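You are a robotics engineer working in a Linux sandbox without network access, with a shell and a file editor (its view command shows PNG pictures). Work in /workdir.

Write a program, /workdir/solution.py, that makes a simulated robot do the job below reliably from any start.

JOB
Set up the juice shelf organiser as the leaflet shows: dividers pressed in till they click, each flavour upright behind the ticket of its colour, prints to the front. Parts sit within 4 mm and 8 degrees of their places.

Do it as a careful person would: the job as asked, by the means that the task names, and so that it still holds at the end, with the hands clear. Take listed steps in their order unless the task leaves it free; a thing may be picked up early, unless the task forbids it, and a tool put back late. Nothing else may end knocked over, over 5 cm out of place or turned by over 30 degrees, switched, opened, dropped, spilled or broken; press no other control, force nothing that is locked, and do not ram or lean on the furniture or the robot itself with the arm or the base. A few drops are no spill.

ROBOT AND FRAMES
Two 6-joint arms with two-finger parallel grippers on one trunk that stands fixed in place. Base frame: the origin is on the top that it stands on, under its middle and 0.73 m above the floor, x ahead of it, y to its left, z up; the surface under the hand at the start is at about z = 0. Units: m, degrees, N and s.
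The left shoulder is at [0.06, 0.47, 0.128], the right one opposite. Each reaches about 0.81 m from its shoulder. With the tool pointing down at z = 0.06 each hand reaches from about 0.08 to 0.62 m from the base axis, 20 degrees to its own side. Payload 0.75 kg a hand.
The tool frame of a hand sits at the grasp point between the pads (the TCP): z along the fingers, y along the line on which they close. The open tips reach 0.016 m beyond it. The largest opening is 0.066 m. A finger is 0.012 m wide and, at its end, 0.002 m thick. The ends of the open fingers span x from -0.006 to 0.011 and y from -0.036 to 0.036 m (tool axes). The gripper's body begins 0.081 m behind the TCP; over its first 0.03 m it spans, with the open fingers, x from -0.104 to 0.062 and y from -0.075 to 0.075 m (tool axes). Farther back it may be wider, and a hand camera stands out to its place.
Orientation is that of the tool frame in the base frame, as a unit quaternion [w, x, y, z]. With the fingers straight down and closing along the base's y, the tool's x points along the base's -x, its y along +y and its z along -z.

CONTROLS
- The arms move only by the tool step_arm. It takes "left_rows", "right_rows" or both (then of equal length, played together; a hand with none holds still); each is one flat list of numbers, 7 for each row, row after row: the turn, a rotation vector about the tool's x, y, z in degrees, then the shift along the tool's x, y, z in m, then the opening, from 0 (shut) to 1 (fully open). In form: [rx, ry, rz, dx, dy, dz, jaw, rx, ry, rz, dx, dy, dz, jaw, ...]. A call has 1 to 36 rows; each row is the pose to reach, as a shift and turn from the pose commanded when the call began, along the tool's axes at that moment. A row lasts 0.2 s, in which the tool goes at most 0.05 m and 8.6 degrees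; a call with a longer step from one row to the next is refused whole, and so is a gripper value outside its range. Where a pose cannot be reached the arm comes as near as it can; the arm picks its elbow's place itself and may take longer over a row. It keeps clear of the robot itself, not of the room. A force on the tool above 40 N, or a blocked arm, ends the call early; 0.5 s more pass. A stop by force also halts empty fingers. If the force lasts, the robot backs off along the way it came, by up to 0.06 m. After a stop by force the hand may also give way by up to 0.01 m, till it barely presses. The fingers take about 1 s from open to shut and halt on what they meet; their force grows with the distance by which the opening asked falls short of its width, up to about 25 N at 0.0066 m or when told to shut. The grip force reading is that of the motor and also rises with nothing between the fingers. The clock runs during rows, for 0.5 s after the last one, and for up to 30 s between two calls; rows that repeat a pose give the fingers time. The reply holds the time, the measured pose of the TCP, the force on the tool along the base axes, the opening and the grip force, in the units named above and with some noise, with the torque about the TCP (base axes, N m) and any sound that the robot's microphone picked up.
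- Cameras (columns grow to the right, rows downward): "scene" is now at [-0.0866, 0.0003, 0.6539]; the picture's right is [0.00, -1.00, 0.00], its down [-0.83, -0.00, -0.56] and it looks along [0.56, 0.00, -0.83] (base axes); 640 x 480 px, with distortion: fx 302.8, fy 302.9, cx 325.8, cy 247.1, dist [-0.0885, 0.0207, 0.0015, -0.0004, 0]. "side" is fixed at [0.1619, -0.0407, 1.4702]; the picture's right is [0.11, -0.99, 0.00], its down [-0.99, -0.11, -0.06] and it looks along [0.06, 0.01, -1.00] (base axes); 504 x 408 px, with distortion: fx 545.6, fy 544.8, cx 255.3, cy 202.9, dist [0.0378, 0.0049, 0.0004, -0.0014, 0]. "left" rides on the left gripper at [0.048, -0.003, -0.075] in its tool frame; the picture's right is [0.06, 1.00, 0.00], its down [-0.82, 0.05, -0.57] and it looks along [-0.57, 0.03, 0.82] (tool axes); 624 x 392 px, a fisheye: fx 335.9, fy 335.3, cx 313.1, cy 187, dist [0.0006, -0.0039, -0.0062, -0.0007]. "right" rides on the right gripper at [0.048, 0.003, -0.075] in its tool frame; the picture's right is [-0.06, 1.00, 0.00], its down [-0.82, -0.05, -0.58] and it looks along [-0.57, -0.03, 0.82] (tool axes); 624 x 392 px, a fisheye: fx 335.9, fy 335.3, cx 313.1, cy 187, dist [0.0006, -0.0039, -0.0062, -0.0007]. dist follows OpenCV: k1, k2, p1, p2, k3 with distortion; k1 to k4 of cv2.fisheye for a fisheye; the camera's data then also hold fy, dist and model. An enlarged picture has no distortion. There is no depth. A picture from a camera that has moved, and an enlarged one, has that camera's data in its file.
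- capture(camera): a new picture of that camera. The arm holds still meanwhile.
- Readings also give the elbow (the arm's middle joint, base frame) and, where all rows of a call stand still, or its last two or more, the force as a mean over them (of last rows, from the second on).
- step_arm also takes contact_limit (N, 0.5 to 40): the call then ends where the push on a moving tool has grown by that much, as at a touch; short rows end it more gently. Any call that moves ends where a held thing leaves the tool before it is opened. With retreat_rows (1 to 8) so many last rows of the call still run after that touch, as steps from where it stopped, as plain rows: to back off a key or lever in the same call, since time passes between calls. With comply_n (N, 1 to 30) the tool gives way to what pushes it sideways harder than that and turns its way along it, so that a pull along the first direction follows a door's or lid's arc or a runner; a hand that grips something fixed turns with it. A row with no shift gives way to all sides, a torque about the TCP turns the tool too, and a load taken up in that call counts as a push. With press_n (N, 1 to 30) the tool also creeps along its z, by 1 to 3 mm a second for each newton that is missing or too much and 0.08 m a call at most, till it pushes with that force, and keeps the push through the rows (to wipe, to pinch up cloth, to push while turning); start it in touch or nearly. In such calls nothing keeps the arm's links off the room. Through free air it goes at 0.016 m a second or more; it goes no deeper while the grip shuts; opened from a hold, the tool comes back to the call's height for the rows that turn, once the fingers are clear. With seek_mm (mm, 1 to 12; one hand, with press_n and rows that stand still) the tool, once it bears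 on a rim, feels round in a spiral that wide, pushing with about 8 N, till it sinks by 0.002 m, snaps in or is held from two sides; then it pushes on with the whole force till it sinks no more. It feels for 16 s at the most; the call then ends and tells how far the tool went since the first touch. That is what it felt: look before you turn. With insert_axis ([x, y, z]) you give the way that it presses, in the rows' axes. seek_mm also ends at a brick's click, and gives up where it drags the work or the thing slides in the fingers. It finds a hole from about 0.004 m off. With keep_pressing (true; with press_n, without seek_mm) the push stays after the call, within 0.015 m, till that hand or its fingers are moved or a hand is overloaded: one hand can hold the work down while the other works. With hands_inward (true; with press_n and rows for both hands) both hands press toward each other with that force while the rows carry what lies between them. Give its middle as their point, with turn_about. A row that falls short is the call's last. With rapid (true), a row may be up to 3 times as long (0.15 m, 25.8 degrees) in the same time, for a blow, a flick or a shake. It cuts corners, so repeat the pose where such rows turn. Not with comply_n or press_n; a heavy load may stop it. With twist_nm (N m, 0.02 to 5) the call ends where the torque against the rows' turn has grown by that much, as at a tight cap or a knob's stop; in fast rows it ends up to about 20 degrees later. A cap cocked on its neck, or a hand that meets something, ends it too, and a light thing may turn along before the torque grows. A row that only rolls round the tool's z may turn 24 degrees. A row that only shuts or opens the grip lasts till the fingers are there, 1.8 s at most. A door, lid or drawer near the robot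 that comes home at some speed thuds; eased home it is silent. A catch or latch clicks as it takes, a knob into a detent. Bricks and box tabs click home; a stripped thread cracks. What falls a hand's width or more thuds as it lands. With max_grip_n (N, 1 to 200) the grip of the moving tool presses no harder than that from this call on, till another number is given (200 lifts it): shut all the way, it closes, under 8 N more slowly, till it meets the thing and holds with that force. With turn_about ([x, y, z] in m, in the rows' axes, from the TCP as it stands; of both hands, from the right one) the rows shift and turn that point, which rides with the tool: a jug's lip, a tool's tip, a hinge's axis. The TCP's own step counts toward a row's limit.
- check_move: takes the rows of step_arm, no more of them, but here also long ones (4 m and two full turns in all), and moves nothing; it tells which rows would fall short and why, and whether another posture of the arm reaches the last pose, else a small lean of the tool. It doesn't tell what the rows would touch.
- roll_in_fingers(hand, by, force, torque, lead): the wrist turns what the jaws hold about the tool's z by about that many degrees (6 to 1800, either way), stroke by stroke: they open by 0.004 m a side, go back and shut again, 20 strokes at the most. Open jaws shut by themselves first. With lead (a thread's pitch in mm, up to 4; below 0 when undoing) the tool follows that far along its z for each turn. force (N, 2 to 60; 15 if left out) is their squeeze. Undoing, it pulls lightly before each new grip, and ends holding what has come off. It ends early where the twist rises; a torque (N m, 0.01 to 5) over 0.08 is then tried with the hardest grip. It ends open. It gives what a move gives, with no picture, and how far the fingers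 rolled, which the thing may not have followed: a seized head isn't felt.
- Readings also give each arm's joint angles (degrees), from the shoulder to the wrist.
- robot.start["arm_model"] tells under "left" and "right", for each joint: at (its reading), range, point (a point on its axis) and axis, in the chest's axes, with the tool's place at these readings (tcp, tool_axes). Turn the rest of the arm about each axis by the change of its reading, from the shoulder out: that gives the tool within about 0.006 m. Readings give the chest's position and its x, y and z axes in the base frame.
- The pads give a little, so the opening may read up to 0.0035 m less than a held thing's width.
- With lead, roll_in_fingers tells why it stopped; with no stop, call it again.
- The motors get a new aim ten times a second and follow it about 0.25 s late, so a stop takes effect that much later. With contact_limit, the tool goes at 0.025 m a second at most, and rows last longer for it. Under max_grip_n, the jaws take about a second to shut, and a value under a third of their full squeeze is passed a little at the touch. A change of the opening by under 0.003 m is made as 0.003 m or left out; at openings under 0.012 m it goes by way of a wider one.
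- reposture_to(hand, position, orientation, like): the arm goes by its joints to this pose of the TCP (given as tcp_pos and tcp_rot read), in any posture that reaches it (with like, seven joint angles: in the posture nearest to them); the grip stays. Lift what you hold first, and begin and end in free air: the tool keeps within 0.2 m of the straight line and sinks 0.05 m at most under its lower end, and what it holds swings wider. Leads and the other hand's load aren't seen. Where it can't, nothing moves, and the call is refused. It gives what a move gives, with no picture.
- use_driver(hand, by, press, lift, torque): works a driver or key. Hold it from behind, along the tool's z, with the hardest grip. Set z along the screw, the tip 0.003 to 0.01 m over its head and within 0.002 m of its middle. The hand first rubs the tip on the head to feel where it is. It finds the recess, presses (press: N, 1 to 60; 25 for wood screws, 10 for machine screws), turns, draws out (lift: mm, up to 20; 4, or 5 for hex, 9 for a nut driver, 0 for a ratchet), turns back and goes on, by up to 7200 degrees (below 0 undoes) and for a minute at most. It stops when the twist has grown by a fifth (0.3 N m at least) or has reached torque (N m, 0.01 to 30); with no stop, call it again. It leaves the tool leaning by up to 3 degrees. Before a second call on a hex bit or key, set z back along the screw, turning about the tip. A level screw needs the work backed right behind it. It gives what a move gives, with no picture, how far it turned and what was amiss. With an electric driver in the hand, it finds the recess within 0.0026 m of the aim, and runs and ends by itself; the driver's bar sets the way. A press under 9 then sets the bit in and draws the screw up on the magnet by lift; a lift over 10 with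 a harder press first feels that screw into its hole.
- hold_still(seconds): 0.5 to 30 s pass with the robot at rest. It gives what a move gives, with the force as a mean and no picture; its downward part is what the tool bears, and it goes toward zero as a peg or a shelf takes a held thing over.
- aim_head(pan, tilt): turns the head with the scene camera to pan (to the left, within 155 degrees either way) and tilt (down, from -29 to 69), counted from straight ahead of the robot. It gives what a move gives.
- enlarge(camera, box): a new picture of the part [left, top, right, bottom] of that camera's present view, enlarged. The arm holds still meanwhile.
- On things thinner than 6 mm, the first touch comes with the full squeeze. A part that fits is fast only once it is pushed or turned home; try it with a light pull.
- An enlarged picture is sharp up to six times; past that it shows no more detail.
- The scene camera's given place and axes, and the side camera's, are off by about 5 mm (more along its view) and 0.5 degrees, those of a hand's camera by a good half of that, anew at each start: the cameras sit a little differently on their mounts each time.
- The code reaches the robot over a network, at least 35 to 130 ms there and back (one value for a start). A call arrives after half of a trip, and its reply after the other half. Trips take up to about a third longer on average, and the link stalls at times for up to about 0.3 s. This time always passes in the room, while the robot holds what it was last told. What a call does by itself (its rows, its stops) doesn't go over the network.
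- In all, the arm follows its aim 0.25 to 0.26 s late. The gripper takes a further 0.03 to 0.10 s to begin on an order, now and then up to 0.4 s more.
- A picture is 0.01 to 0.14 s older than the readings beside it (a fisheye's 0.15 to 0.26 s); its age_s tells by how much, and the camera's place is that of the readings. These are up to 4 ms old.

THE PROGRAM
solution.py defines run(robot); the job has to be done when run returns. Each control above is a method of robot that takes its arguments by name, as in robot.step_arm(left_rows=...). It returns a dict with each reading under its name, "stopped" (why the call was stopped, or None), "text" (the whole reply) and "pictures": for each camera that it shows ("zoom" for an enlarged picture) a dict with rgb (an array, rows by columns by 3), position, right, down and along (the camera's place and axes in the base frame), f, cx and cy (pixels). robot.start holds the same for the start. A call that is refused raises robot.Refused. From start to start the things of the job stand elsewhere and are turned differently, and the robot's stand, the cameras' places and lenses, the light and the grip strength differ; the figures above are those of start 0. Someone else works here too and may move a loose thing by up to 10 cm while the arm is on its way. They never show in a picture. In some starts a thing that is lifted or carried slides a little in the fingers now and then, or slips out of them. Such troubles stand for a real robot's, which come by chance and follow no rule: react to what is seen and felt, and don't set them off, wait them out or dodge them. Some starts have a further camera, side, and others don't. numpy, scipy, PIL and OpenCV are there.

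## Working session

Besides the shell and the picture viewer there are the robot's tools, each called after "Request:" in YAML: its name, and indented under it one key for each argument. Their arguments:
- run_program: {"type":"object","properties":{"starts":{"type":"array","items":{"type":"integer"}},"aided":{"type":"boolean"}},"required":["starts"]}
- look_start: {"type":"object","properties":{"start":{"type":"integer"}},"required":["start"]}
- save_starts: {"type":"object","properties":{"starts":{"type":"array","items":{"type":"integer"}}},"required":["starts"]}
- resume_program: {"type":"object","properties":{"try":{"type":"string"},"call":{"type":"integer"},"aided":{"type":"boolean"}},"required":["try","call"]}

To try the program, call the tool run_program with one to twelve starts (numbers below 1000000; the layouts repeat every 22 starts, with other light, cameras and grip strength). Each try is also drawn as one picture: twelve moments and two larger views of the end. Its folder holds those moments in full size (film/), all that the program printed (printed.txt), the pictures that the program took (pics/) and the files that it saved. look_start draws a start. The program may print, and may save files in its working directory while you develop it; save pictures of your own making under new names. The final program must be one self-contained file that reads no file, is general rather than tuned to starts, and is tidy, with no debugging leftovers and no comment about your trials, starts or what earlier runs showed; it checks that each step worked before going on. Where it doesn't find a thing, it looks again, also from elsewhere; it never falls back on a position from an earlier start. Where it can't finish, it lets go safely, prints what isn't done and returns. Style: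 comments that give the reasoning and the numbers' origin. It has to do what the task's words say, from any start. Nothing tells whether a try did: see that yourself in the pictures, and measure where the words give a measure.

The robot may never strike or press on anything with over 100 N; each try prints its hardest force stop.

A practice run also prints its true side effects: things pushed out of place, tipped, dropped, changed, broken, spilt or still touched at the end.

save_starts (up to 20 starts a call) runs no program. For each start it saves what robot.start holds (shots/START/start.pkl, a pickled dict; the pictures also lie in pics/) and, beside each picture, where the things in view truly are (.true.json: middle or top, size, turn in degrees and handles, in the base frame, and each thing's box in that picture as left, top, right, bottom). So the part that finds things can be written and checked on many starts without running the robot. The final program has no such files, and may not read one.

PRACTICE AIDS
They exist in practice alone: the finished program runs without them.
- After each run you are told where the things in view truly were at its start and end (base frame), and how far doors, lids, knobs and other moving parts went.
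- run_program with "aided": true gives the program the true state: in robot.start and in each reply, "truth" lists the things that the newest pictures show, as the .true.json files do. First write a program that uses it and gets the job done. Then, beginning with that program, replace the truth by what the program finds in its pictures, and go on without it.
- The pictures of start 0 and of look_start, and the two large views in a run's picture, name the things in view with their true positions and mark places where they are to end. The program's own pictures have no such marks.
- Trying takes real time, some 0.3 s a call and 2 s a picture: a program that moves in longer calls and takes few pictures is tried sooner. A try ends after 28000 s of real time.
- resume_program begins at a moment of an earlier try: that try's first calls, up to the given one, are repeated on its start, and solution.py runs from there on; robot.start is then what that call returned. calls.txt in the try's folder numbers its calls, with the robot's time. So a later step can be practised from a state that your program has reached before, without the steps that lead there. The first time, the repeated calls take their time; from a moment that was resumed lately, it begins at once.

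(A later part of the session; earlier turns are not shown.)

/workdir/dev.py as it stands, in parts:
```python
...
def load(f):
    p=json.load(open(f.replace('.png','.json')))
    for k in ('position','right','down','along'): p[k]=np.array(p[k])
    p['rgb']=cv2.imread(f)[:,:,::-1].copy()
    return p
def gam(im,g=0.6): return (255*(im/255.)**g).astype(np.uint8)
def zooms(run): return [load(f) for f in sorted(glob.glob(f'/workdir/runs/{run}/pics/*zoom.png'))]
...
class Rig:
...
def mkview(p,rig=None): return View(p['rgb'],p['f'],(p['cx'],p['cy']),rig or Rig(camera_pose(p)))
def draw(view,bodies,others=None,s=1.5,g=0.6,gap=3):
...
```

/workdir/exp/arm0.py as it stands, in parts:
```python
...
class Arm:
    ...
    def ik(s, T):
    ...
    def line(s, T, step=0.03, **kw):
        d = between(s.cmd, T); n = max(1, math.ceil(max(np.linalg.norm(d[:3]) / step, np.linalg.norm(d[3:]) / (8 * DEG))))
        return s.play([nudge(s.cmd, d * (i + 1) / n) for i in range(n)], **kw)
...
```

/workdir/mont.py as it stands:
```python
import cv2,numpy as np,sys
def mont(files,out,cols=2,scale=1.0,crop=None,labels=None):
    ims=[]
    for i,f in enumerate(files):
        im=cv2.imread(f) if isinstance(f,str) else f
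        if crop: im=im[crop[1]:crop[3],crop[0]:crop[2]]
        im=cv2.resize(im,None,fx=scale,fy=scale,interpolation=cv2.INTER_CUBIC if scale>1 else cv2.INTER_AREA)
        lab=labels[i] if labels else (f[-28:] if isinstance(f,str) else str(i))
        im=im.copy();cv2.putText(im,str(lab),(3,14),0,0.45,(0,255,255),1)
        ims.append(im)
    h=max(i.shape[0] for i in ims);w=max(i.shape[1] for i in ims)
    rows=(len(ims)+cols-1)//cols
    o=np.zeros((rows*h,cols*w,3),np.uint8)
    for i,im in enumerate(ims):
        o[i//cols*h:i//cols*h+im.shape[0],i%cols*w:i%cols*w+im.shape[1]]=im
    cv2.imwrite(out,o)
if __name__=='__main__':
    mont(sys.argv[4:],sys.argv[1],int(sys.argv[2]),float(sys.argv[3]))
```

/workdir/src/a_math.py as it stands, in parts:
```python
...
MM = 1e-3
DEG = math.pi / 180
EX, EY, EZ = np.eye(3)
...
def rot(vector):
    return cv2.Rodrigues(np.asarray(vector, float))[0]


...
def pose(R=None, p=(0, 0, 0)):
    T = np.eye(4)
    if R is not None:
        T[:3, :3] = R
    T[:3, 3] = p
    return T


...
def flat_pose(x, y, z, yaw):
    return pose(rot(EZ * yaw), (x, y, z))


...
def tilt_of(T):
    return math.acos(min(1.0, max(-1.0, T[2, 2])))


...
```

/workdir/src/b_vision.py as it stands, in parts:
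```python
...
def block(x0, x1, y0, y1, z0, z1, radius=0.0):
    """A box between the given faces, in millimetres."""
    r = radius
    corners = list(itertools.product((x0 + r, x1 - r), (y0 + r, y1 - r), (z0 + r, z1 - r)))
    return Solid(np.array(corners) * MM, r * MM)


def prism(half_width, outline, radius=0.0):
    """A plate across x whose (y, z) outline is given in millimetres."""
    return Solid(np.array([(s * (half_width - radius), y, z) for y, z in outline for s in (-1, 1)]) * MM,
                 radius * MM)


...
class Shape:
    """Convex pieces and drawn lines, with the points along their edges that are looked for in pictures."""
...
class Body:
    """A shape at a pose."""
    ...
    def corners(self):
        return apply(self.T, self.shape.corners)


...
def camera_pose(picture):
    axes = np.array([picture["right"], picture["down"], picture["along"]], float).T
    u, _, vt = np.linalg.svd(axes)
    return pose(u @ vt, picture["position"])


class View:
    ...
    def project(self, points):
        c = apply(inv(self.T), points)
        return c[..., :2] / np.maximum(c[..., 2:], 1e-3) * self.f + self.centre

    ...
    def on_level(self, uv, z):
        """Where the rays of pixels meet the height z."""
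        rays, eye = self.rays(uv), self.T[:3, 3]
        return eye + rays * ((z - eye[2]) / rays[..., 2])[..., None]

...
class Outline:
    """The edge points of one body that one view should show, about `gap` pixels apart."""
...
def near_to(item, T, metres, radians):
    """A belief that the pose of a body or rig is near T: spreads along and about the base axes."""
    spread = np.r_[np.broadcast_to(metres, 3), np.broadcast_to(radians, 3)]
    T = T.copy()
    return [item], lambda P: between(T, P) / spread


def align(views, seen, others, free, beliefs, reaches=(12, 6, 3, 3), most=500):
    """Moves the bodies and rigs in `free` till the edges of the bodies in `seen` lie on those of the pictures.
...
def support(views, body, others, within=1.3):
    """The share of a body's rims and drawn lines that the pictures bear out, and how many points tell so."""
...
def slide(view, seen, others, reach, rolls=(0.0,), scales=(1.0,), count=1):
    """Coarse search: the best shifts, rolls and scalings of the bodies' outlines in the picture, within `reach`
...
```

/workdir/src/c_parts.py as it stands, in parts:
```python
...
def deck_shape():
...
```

```bash
cd /workdir; ls runs; ./py - <<'E'
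from dev import *
exec(open('exp/arm0.py').read())
log,tr=pickle.load(open('runs/006_start20/log.pkl','rb'))
A=Arm.__new__(Arm); A.sh=np.array([.06,.47,.128])
c0=log['fr'][0][1][:3,3]
for tag,c,r,t,f in log['fr']:
    print(f'{tag:5s}{t:6.1f}',' '.join('%5.1f'%v for v in (c[:3,3]-c0)/MM),'|',' '.join('%5.1f'%v for v in (r[:3,3]-c0)/MM),'|',' '.join('%5.2f'%v for v in (A.ik(r)-A.ik(c))/DEG),'|',' '.join('%.0f'%v for v in f))
mont([gam(log[k]['pic']['rgb'],.45)[:,:,::-1] for k in ('f0','f1','f2','f0w','f3','f2w') if k in log],'v/a.png',3,1.0)
E
```

```text
003_start13
004_start13
005_start0
005_start20
006_start20
       50.4   0.0   0.0   0.0 |   1.8   0.9   2.7 |  0.08 -0.14 -0.30  0.39  0.29  0.32 | -4 11 -4
down   51.2   0.0   0.0  -5.0 |   1.9  -0.3   1.8 |  0.02 -0.03 -1.25  0.43  0.88  0.36 | 2 -2 5
down   52.1   0.0   0.0 -10.0 |   1.6  -0.6  -4.0 |  0.01  0.05 -1.23  0.36  0.87  0.23 | 1 -2 3
down   52.9   0.0   0.0 -15.0 |   1.1  -0.9  -9.3 | -0.08  0.18 -1.37  0.39  1.04  0.15 | 1 -2 4
down   53.8   0.0   0.0 -20.0 |   0.9  -0.8 -14.7 | -0.09  0.12 -1.20  0.39  0.93  0.12 | 2 -2 4
down   54.6   0.0   0.0 -25.0 |   0.6  -0.0 -20.6 | -0.11  0.04 -0.90  0.41  0.87  0.10 | 1 -3 4
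down   55.5   0.0   0.0 -30.0 |   0.8  -0.5 -25.0 | -0.09  0.01 -0.97  0.39  0.81  0.20 | 2 -3 4
down   56.3   0.0   0.0 -35.0 |   0.7  -0.0 -30.9 | -0.08 -0.11 -0.62  0.39  0.58  0.21 | 1 -3 4
down   57.2   0.0   0.0 -40.0 |   0.5  -0.6 -34.0 | -0.12 -0.16 -0.90  0.36  0.75  0.17 | 1 -2 4
wait   58.9   0.0   0.0 -40.0 |   0.6  -0.5 -34.8 | -0.12 -0.04 -0.93  0.39  0.83  0.17 | 1 -1 4
wait   60.5   0.0   0.0 -40.0 |   0.5  -0.3 -35.2 | -0.12 -0.08 -0.79  0.39  0.72  0.17 | 0 -0 3
wait   62.2   0.0   0.0 -40.0 |   0.5  -0.2 -35.5 | -0.12 -0.10 -0.70  0.39  0.66  0.17 | 1 -0 2
wait   63.9   0.0   0.0 -40.0 |   0.5  -0.1 -35.9 | -0.08 -0.04 -0.71  0.32  0.71  0.21 | -0 -0 1
up     64.8   0.0   0.0 -36.0 |   0.4   0.2 -36.0 | -0.05  0.02 -0.03  0.25  0.05  0.24 | -2 3 -1
up     65.6   0.0   0.0 -32.0 |   0.0   1.3 -33.9 | -0.09  0.15  0.13  0.33  0.24  0.20 | -4 8 -4
up     66.5   0.0   0.0 -28.0 |   0.0   1.3 -30.4 | -0.09  0.15  0.22  0.33  0.14  0.11 | -3 8 -4
up     67.3   0.0   0.0 -24.0 |   0.2   0.9 -26.4 | -0.08  0.24  0.08  0.33  0.20  0.12 | -3 8 -5
up     68.2   0.0   0.0 -20.0 |   0.1   1.0 -22.3 | -0.09  0.21  0.11  0.33  0.20  0.12 | -3 8 -4
up     69.0   0.0   0.0 -16.0 |   0.4   0.5 -17.3 | -0.06  0.21 -0.07  0.31  0.23  0.15 | -4 9 -4
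up     69.9   0.0   0.0 -12.0 |   0.2   1.0 -14.9 | -0.12  0.26  0.15  0.43  0.18  0.10 | -3 8 -4
up     70.7   0.0   0.0  -8.0 |   0.0   1.1 -11.4 | -0.14  0.21  0.32  0.43  0.05  0.09 | -2 8 -6
wait   72.3   0.0   0.0  -8.0 |   0.1   0.9 -10.9 | -0.06  0.29  0.11  0.27  0.22  0.25 | -2 7 -4
wait   74.0   0.0   0.0  -8.0 |   0.2   0.8 -10.4 | -0.09  0.24  0.08  0.33  0.20  0.23 | -2 5 -4
wait   75.7   0.0   0.0  -8.0 |   0.2   0.6 -10.2 | -0.09  0.29 -0.03  0.33  0.26  0.22 | -3 6 -3
wait   77.3   0.0   0.0  -8.0 |   0.2   0.5  -9.9 | -0.10  0.31 -0.12  0.33  0.33  0.22 | -0 4 -2
down   78.2   0.0   0.0 -12.0 |   0.4  -0.5 -10.7 | -0.09  0.30 -0.72  0.28  0.62  0.13 | 2 -4 3
down   79.1   0.0   0.0 -16.0 |   0.5  -0.2 -14.2 | -0.07  0.24 -0.72  0.28  0.68  0.15 | 0 -3 4
down   79.9   0.0   0.0 -20.0 |   0.5  -0.4 -18.7 | -0.08  0.28 -0.68  0.28  0.60  0.14 | 2 -6 4
down   80.8   0.0   0.0 -24.0 |   0.4  -0.3 -21.9 | -0.09  0.24 -0.77  0.28  0.73  0.13 | 2 -4 4
down   81.6   0.0   0.0 -28.0 |   0.6  -0.7 -24.8 | -0.07  0.20 -0.92  0.25  0.76  0.23 | 1 -3 4
down   82.5   0.0   0.0 -32.0 |   0.6  -0.7 -29.1 | -0.11  0.24 -0.93  0.35  0.80  0.19 | 2 -4 3
down   83.3   0.0   0.0 -36.0 |   0.4  -0.1 -33.6 | -0.11  0.10 -0.61  0.35  0.62  0.18 | 1 -5 3
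down   84.2   0.0   0.0 -40.0 |   0.7  -0.7 -36.3 | -0.09  0.10 -0.86  0.32  0.71  0.20 | 1 -2 4
x+     85.0   1.5   0.0 -40.0 |   0.7  -0.7 -36.6 | -0.26 -0.01 -0.64  0.32  0.59  0.03 | -0 0 3
x+     85.9   3.0   0.0 -40.0 |   2.3  -0.0 -36.7 | -0.22 -0.14 -0.41  0.32  0.50 -0.09 | -1 1 2
x+     86.8   4.5   0.0 -40.0 |   3.6   0.2 -36.8 | -0.20 -0.13 -0.41  0.25  0.58 -0.07 | -2 5 -1
x+     87.6   6.0   0.0 -40.0 |   4.9   0.6 -36.8 | -0.21 -0.22 -0.26  0.25  0.52 -0.07 | -2 5 0
x+     88.5   7.5   0.0 -40.0 |   6.2   1.0 -37.8 | -0.25 -0.26 -0.02  0.35  0.38 -0.13 | -4 10 -3
x-     89.3   6.0   0.0 -40.0 |   6.3   0.8 -37.7 | -0.04 -0.14 -0.21  0.25  0.39  0.09 | -2 6 -2
x-     90.2   4.5   0.0 -40.0 |   6.2   0.8 -37.8 |  0.12 -0.04 -0.36  0.25  0.44  0.25 | -0 3 1
x-     91.0   3.0   0.0 -40.0 |   4.5  -0.0 -37.9 |  0.06  0.11 -0.57  0.25  0.50  0.36 | 0 -1 3
x-     91.9   1.5   0.0 -40.0 |   2.6  -0.6 -37.9 | -0.01  0.20 -0.71  0.25  0.55  0.29 | -0 1 0
x-     92.7   0.0   0.0 -40.0 |   2.0  -0.9 -38.1 |  0.04  0.38 -0.96  0.35  0.68  0.33 | 1 -2 2
y+     93.6   0.0   1.5 -40.0 |   0.9   0.4 -41.0 | -0.05  0.64 -0.81  0.24  0.62  0.15 | 2 -7 3
y+     94.5   0.0   3.0 -40.0 |   0.4   1.9 -43.7 | -0.13  0.89 -0.68  0.29  0.56  0.07 | 2 -8 3
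y+     95.3   0.0   4.5 -40.0 |  -0.1   3.1 -45.9 | -0.18  1.14 -0.64  0.25  0.53  0.01 | 4 -9 2
y+     96.2   0.0   6.0 -40.0 |  -0.4   4.1 -47.4 | -0.26  1.48 -0.88  0.31  0.74 -0.07 | 4 -10 3
y+     97.0   0.0   7.5 -40.0 |  -0.5   5.0 -48.9 | -0.27  1.69 -0.92  0.24  0.66 -0.08 | 3 -11 2
y-     97.9   0.0   6.0 -40.0 |  -0.5   5.1 -48.8 | -0.20  1.38 -0.45  0.24  0.51 -0.01 | 2 -4 -1
y-     98.7   0.0   4.5 -40.0 |  -0.4   5.0 -48.6 | -0.13  1.10 -0.06  0.24  0.40  0.06 | -1 2 -4
y-     99.6   0.0   3.0 -40.0 |  -0.1   4.2 -47.5 | -0.08  0.78  0.24  0.28  0.18  0.11 | -2 5 -5
y-    100.4   0.0   1.5 -40.0 |   0.6   2.3 -44.6 | -0.02  0.54  0.04  0.29  0.19  0.17 | -3 6 -4
y-    101.3   0.0  -0.0 -40.0 |   0.2   1.0 -42.2 | -0.08  0.24  0.05  0.33  0.23  0.11 | -3 8 -4
y-    102.1   0.0  -1.5 -40.0 |   0.8  -0.7 -39.2 | -0.02 -0.04 -0.10  0.35  0.24  0.17 | -4 11 -4
```

View /workdir/v/a.png

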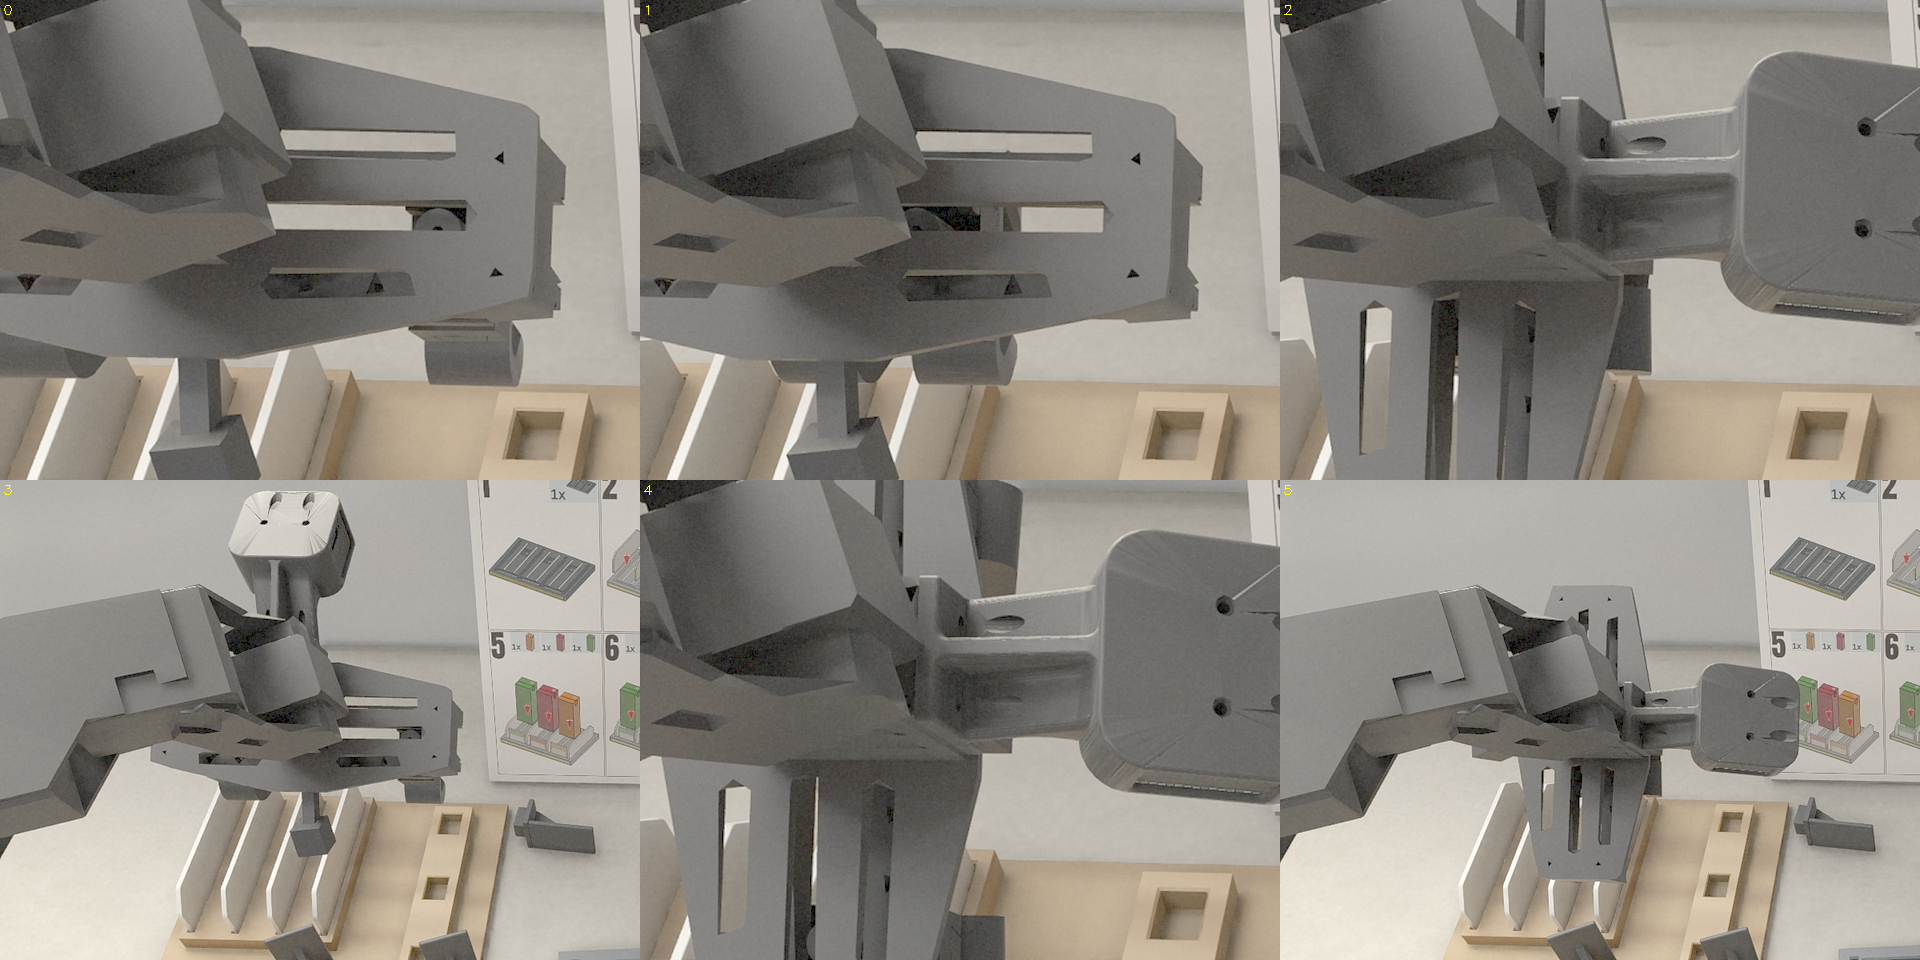

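```bash
cd /workdir
./py - <<'E'
from dev import *
log,tr=pickle.load(open('runs/006_start20/log.pkl','rb'))
g=lambda k:gam(log[k]['pic']['rgb'],.7)[:,:,::-1]
mont([g(k) for k in ('tray','tick','r0','r3','r4','r5')],'v/a.png',3,1.0)
mont([g(k) for k in ('c0','c1','c2','c3','c4','c5')],'v/b.png',3,.9)
E
```

```text
(no output)
```

View /workdir/v/a.png

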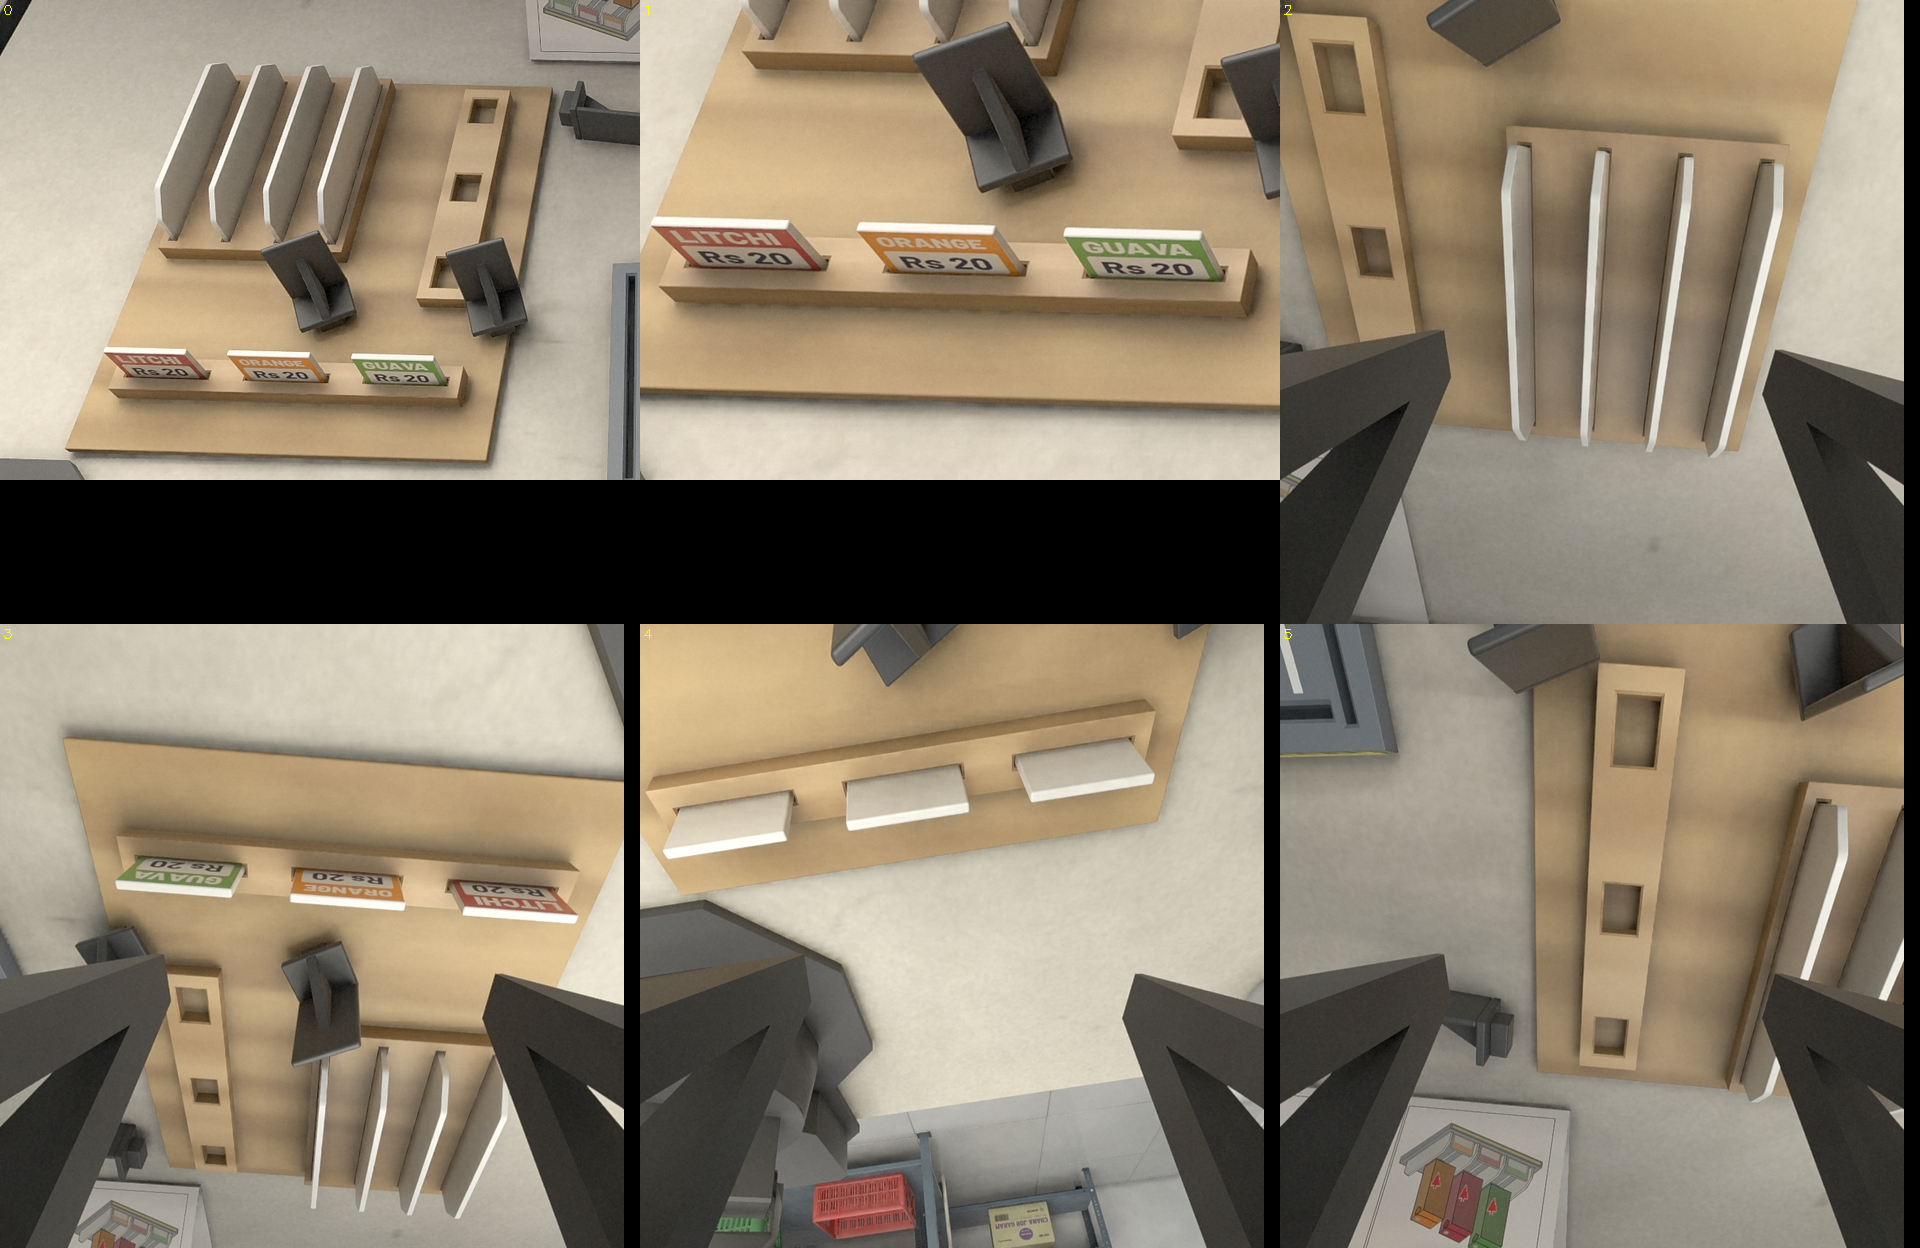

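View /workdir/v/b.png

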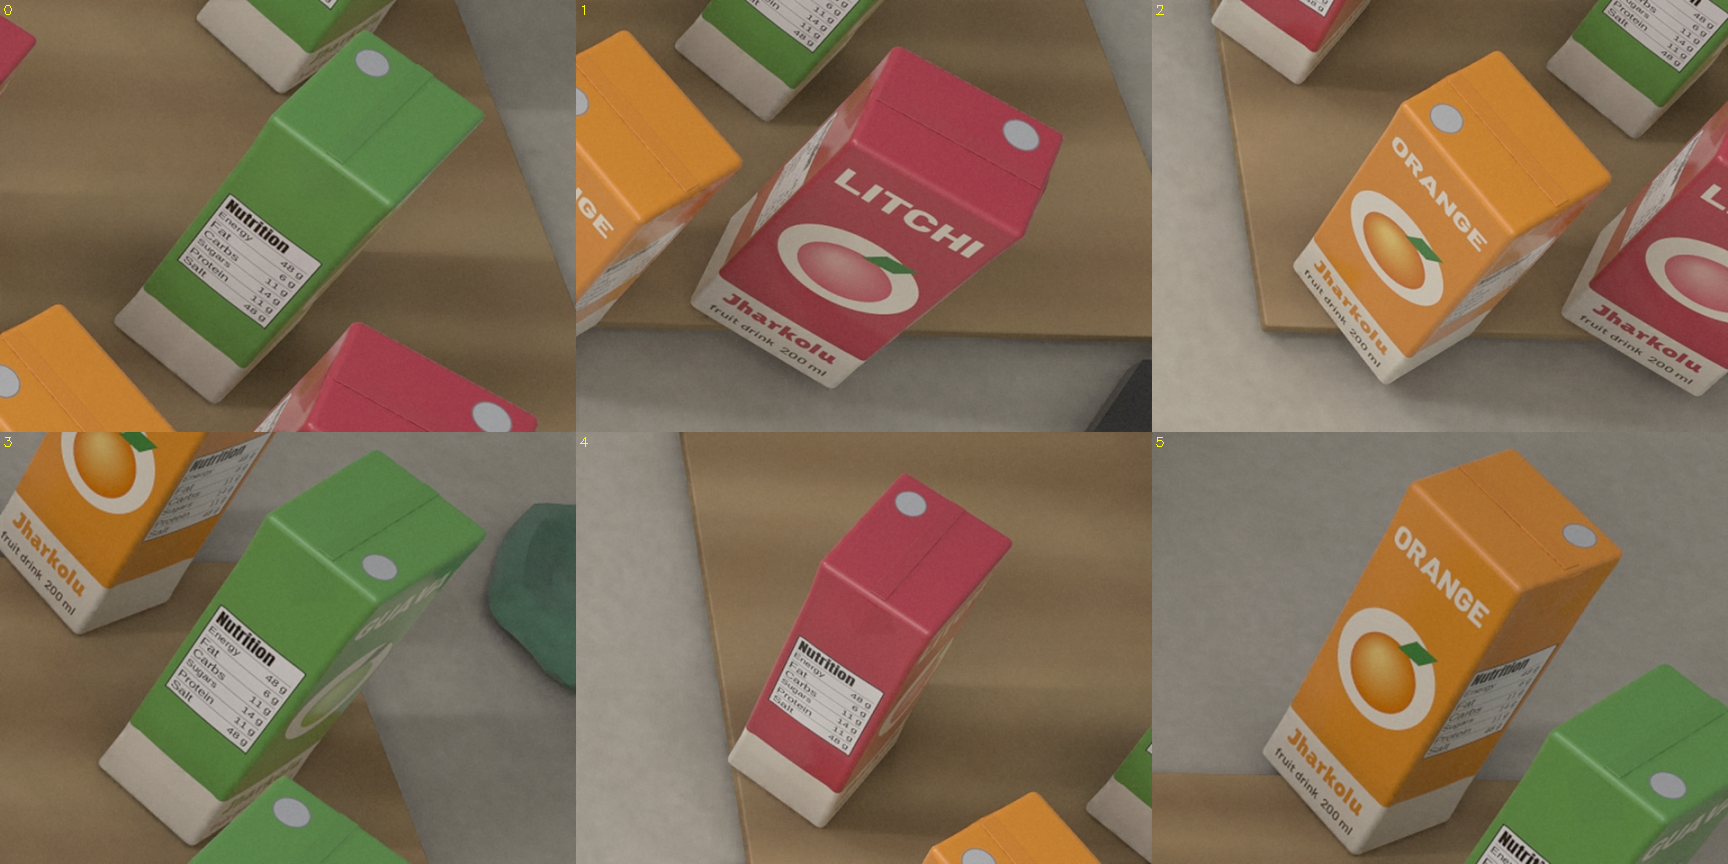

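```bash
cd /workdir; cat >> dev.py <<'E'
def rectify(view,O,u,v,ur,vr,s=6,g=.7,grid=10):
    """plane O+u*a+v*b (mm); a to the right, b up"""
    a=np.arange(ur[0],ur[1],1/s); b=np.arange(vr[1],vr[0],-1/s)
    P=np.array(O)+a[None,:,None]*MM*np.array(u)+b[:,None,None]*MM*np.array(v)
    uv=view.project(P).astype(np.float32)
    im=gam(cv2.remap(view.rgb,uv[...,0],uv[...,1],cv2.INTER_CUBIC),g)[:,:,::-1].copy(); o=im.copy()
    for x in range(math.ceil(ur[0]/grid)*grid,int(ur[1]),grid):
        X=int((x-ur[0])*s); cv2.line(o,(X,0),(X,9999),(255,0,0),1); 
        if x%(2*grid)==0: cv2.putText(im,str(x),(X+1,28),0,.4,(255,0,0)); cv2.putText(o,str(x),(X+1,28),0,.4,(255,0,0))
    for y in range(math.ceil(vr[0]/grid)*grid,int(vr[1]),grid):
        Y=int((vr[1]-y)*s); cv2.line(o,(0,Y),(9999,Y),(255,0,0),1); 
        if y%(2*grid)==0: cv2.putText(im,str(y),(0,Y-2),0,.4,(255,0,0));cv2.putText(o,str(y),(0,Y-2),0,.4,(255,0,0))
    return cv2.addWeighted(im,.7,o,.3,0)
def scene_rig(run='005_start20'):
    log,tr=pickle.load(open(f'/workdir/runs/{run}/log.pkl','rb'))
    Z=zooms(run); d=[t for t in tr if t['name']=='lane deck'][0]
    D=Body(deck_shape(),flat_pose(*d['centre'][:2],0,d['yaw']*DEG))
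    rig=Rig(camera_pose(Z[3])); V=[mkview(p,rig) for p in Z[3:8]]; T0=rig.T.copy()
    rig.T=slide(V[0],[D],[],60,[-.02,0,.02])[0]
    align(V[:1],[D],[],[rig],[near_to(rig,T0,.01,2*DEG)]); align(V,[D],[],[rig],[near_to(rig,T0,.01,2*DEG)],(6,3,3))
    return rig
E
./py - <<'E'
from dev import *
log,tr=pickle.load(open('runs/006_start20/log.pkl','rb'))
rig=scene_rig(); V={k:mkview(log[k]['pic'],rig) for k in ('tray','div','tick','hold','board','c1','c2','c0','c3','c5')}
# tray frame: x_t=-y_base, y_t=+x_base; origin at the middle ticket (0.215,0.305)
def px(k,pts,z): 
    P=V[k].on_level(np.array(pts,float),z*MM); print(k,z,[(round(-(p[1]-.305)/MM,1),round((p[0]-.215)/MM,1)) for p in P])
px('tray',[(66,448),(487,458),(552,87)],8)
for z in (20,22,24):
    px('tray',[(109,389),(460,397),(466,367),(417,298),(465,89),(511,90),(160,249),(346,251),(392,80)],z)
a=rectify(V['div'],(0.385,0.338,0),(1,0,0),(0,0,1),(-80,80),(0,70),6)
a=rectify(V['div'],(0.385,0.410-.002,0),(1,0,0),(0,0,1),(-80,80),(0,70),6)
b=rectify(V['tick'],(0.215-.002,0.305,0),(0,-1,0),(0,0,1),(-40,40),(0,70),6)
c=rectify(V['tray'],(0.215,0.305,.022),(0,-1,0),(1,0,0),(-140,160),(-60,270),3.2)
d=rectify(V['board'],(0.3,-0.3,.008),(0,-1,0),(1,0,0),(-200,160),(-160,200),2.4)
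top=np.hstack([a,b]); H=c.shape[0]; o=np.zeros((H+top.shape[0],max(top.shape[1],c.shape[1]+d.shape[1]),3),np.uint8)
o[:top.shape[0],:top.shape[1]]=top;o[top.shape[0]:,:c.shape[1]]=c;o[top.shape[0]:top.shape[0]+d.shape[0],c.shape[1]:c.shape[1]+d.shape[1]]=d
cv2.imwrite('v/a.png',o)
E
```

```text
tray 8 [(np.float64(-128.2), np.float64(-47.0)), (np.float64(130.9), np.float64(-44.7)), (np.float64(128.5), np.float64(253.6))]
tray 20 [(np.float64(-108.8), np.float64(-12.7)), (np.float64(110.5), np.float64(-10.6)), (np.float64(110.4), np.float64(9.9)), (np.float64(68.9), np.float64(58.5)), (np.float64(66.6), np.float64(239.1)), (np.float64(101.4), np.float64(239.3)), (np.float64(-113.0), np.float64(90.4)), (np.float64(13.2), np.float64(93.1)), (np.float64(9.7), np.float64(246.1))]
tray 22 [(np.float64(-107.5), np.float64(-13.6)), (np.float64(111.1), np.float64(-11.5)), (np.float64(111.0), np.float64(8.9)), (np.float64(69.6), np.float64(57.3)), (np.float64(67.4), np.float64(237.4)), (np.float64(102.0), np.float64(237.6)), (np.float64(-111.7), np.float64(89.2)), (np.float64(14.1), np.float64(91.9)), (np.float64(10.7), np.float64(244.4))]
tray 24 [(np.float64(-106.2), np.float64(-14.5)), (np.float64(111.7), np.float64(-12.4)), (np.float64(111.6), np.float64(7.9)), (np.float64(70.4), np.float64(56.2)), (np.float64(68.1), np.float64(235.7)), (np.float64(102.7), np.float64(235.9)), (np.float64(-110.4), np.float64(87.9)), (np.float64(15.0), np.float64(90.6)), (np.float64(11.6), np.float64(242.7))]
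```

View /workdir/v/a.png

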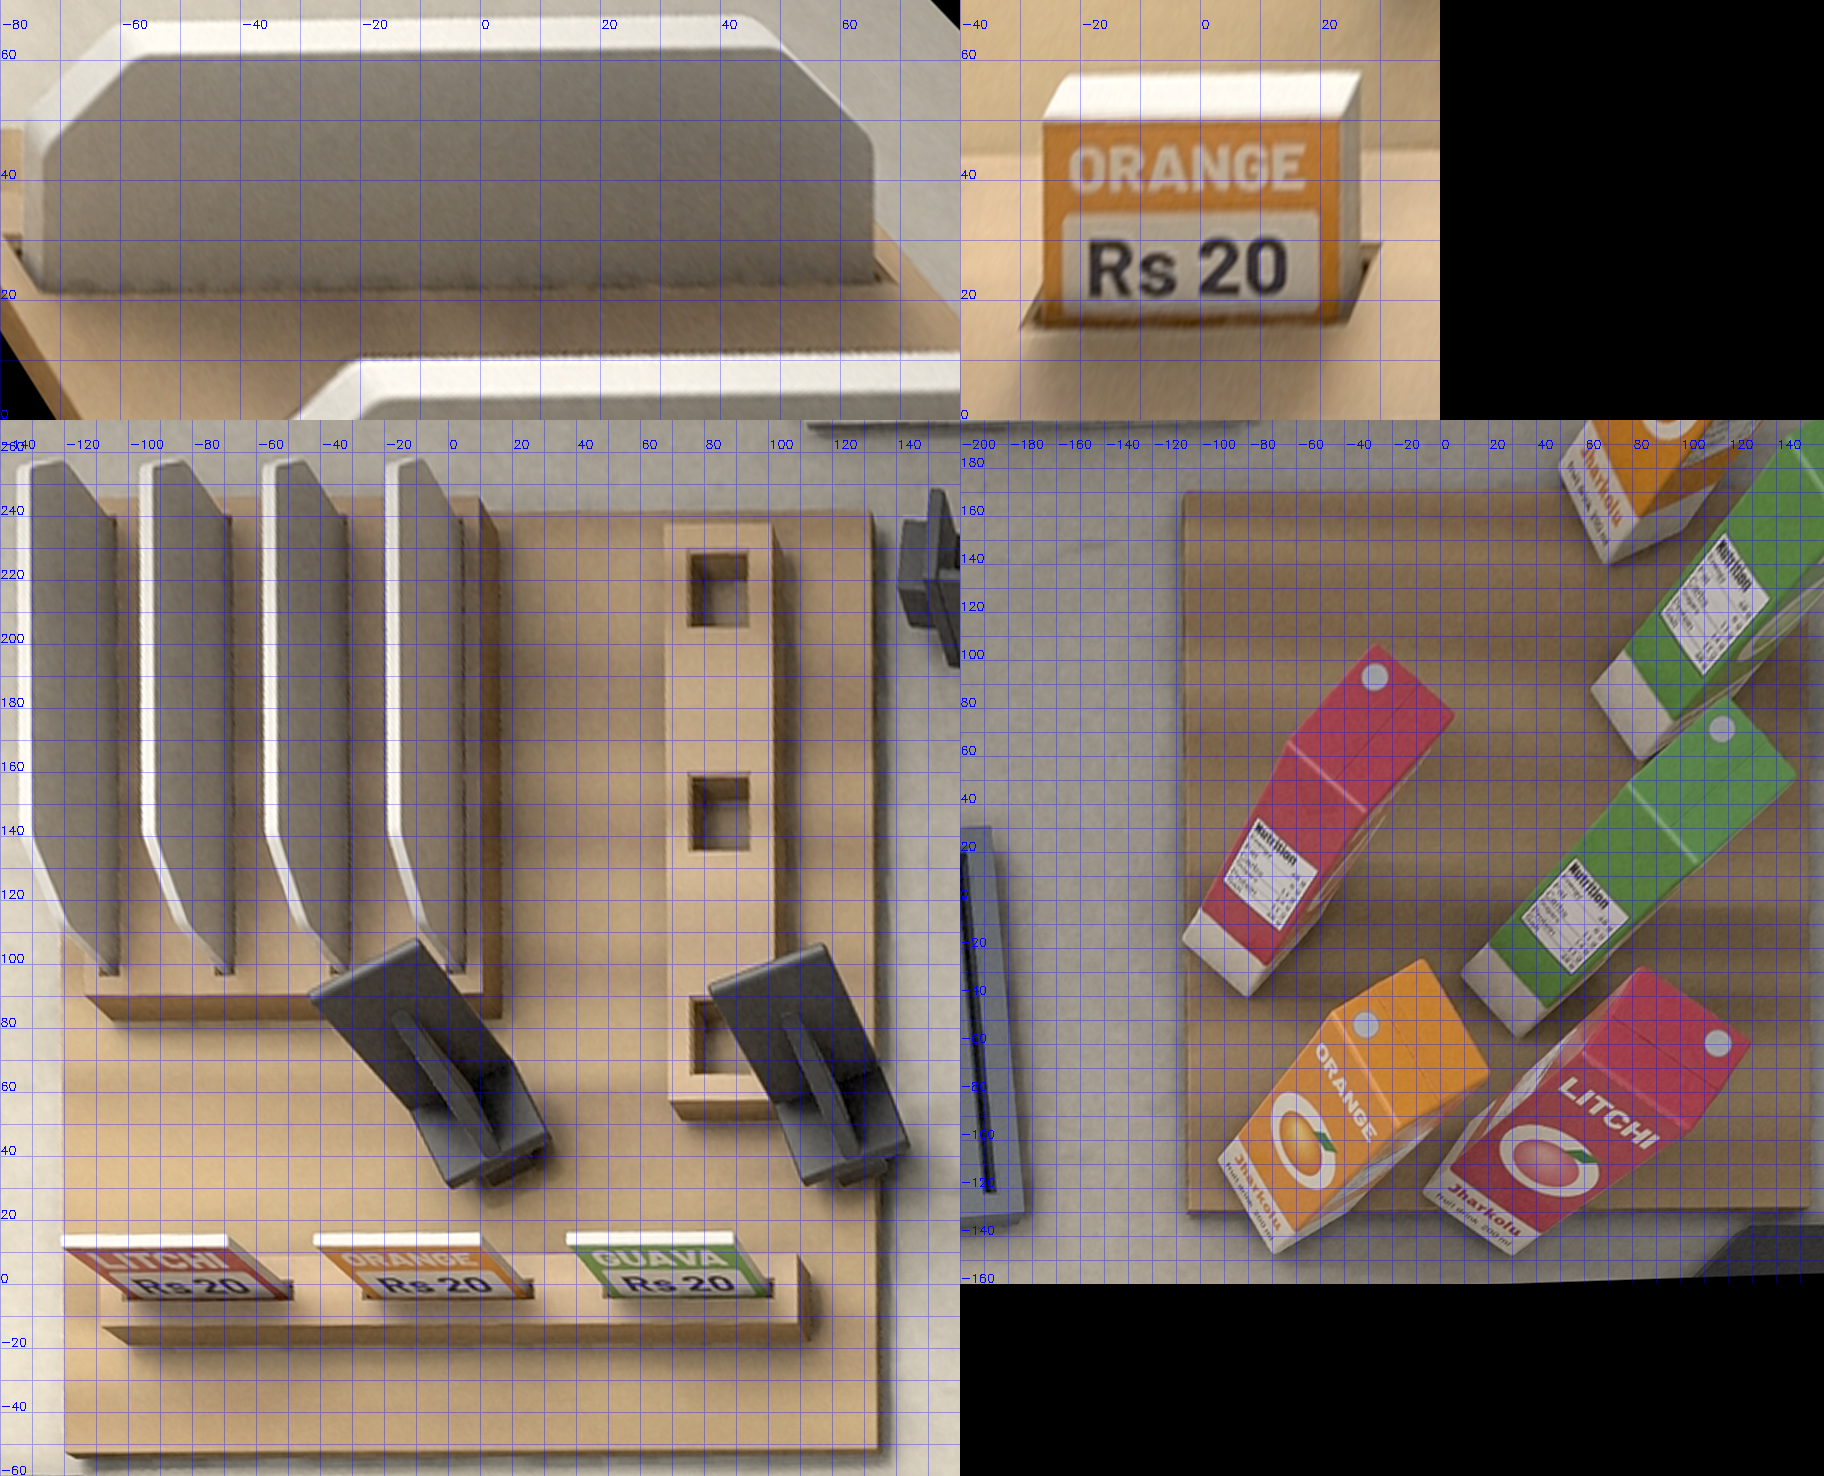

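```bash
cd /workdir; cat >> dev.py <<'E'
def tune(make,par,cases,steps=(1,.4,.15),verbose=True,sym=None):
    """cases: list of (views, Body, others, free(list), beliefs); coordinate search on support"""
    def score():
        sh=make(**par); tot=0;n=0
        for views,b,others,free,bel in cases:
            b.shape=sh
            if free: align(views,[b],others,free,bel,(3,3))
            for v in views:
                l=Outline(v,b,others,gap=2,most=3000)
                if len(l): m=l.met(1.0); tot+=m.sum(); n+=len(m)
        return tot/n
    best=score()
    for st in steps:
        for rep in range(2):
            for k in par:
                for sg in (1,-1):
                    moved=False
                    while True:
                        par[k]+=sg*st
                        try: s=score()
                        except Exception: s=0
                        if s>best+1e-4: best=s; moved=True
                        else: par[k]-=sg*st; break
                    if moved: break
        best=score()
    print('%.3f'%best,{k:round(v,2) for k,v in par.items()})
E
cat > exp/m1.py <<'E'
from dev import *
log,tr=pickle.load(open('runs/006_start20/log.pkl','rb'))
rig=scene_rig(); V={k:mkview(log[k]['pic'],rig) for k in ('tray','div','tick','hold','board','c0','c1','c2','c3','c4','c5')}
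def stop(fw=18,y0=-14,y1=14,fz0=10,fz1=14,pw=18,pt=4,py=-14,top=72.5,gx=8,gy0=-11,gy1=11,rw=2.5,ry=12,rz=54,r=1):
    return Shape([block(-pw,pw,py,py+pt,fz1-2*r,top,r),block(-fw,fw,y0,y1,fz0,fz1,r),block(-gx,gx,gy0,gy1,0,fz0+2*r,r),prism(rw,[(py+pt,fz1),(ry,fz1),(py+pt,rz)])],shade=-1)
cases=[];ims=[]
for run in ('005_start20','005_start0'):
    rg=scene_rig(run); Z=zooms(run); tr_=pickle.load(open(f'runs/{run}/log.pkl','rb'))[1]
    for p,t in zip(Z[:3],[t for t in tr_ if t['name']=='back stop']):
        v=mkview(p,rg); best=None
        Rs=[rot(EZ*t['yaw']*DEG)] if t['tilt']<10 else [rot(EZ*a*DEG)@R for a in range(0,360,10) for R in (rot(EX*math.pi/2),rot(EY*math.pi/2),rot(EY*-math.pi/2))]
        for R in Rs:
            b=Body(stop(),pose(R,np.array(t['centre'])-R@[0,0,.036])); T0=b.T.copy()
            align([v],[b],[],[b],[near_to(b,T0,.004,5*DEG)],(24,12,6,3))
            s=support([v],b,[])[0]
            if best is None or s>best[0]: best=(s,b,T0)
        b=best[1]; cases.append(([v],b,[],[b],[near_to(b,best[2],.004,5*DEG)]))
par=dict(fw=18,y0=-14,y1=14,fz0=10,fz1=14,pw=18,pt=4,py=-14,top=72.5,gx=8,gy0=-11,gy1=11,rw=2.5,ry=12,rz=54,r=1)
tune(stop,par,cases)
for c in cases: print(c[1].middle/MM,c[1].corners[:,2].min()/MM,tilt_of(c[1].T)/DEG)
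mont([draw(c[0][0],[c[1]],s=1) for c in cases],'v/a.png',3)
E
time ./py exp/m1.py
```

```text
0.652 {'fw': 18.0, 'y0': -14.4, 'y1': 14.0, 'fz0': 10.0, 'fz1': 15.0, 'pw': 18.0, 'pt': 3.75, 'py': -14.15, 'top': 72.25, 'gx': 9.0, 'gy0': -11.3, 'gy1': 12.15, 'rw': 3.05, 'ry': 13.15, 'rz': 54.15, 'r': 1.0}
[437.11 126.94  16.6 ] -1.6165073393342098 89.84794365386055
[268.78 183.78  41.58] 4.815364383537089 3.5535305631279472
[268.71 297.67  39.96] 3.813181793131971 0.10107059115018098
[326.71 457.26  41.47] 5.323216798118115 0.07375078123801618
[454.89 158.01  11.51] -2.831982543833357 90.20504287811117
[325.16 299.65  41.15] 4.35205454172051 5.204073263736756
real	0m21.194s
user	0m20.672s
sys	0m0.405s
```

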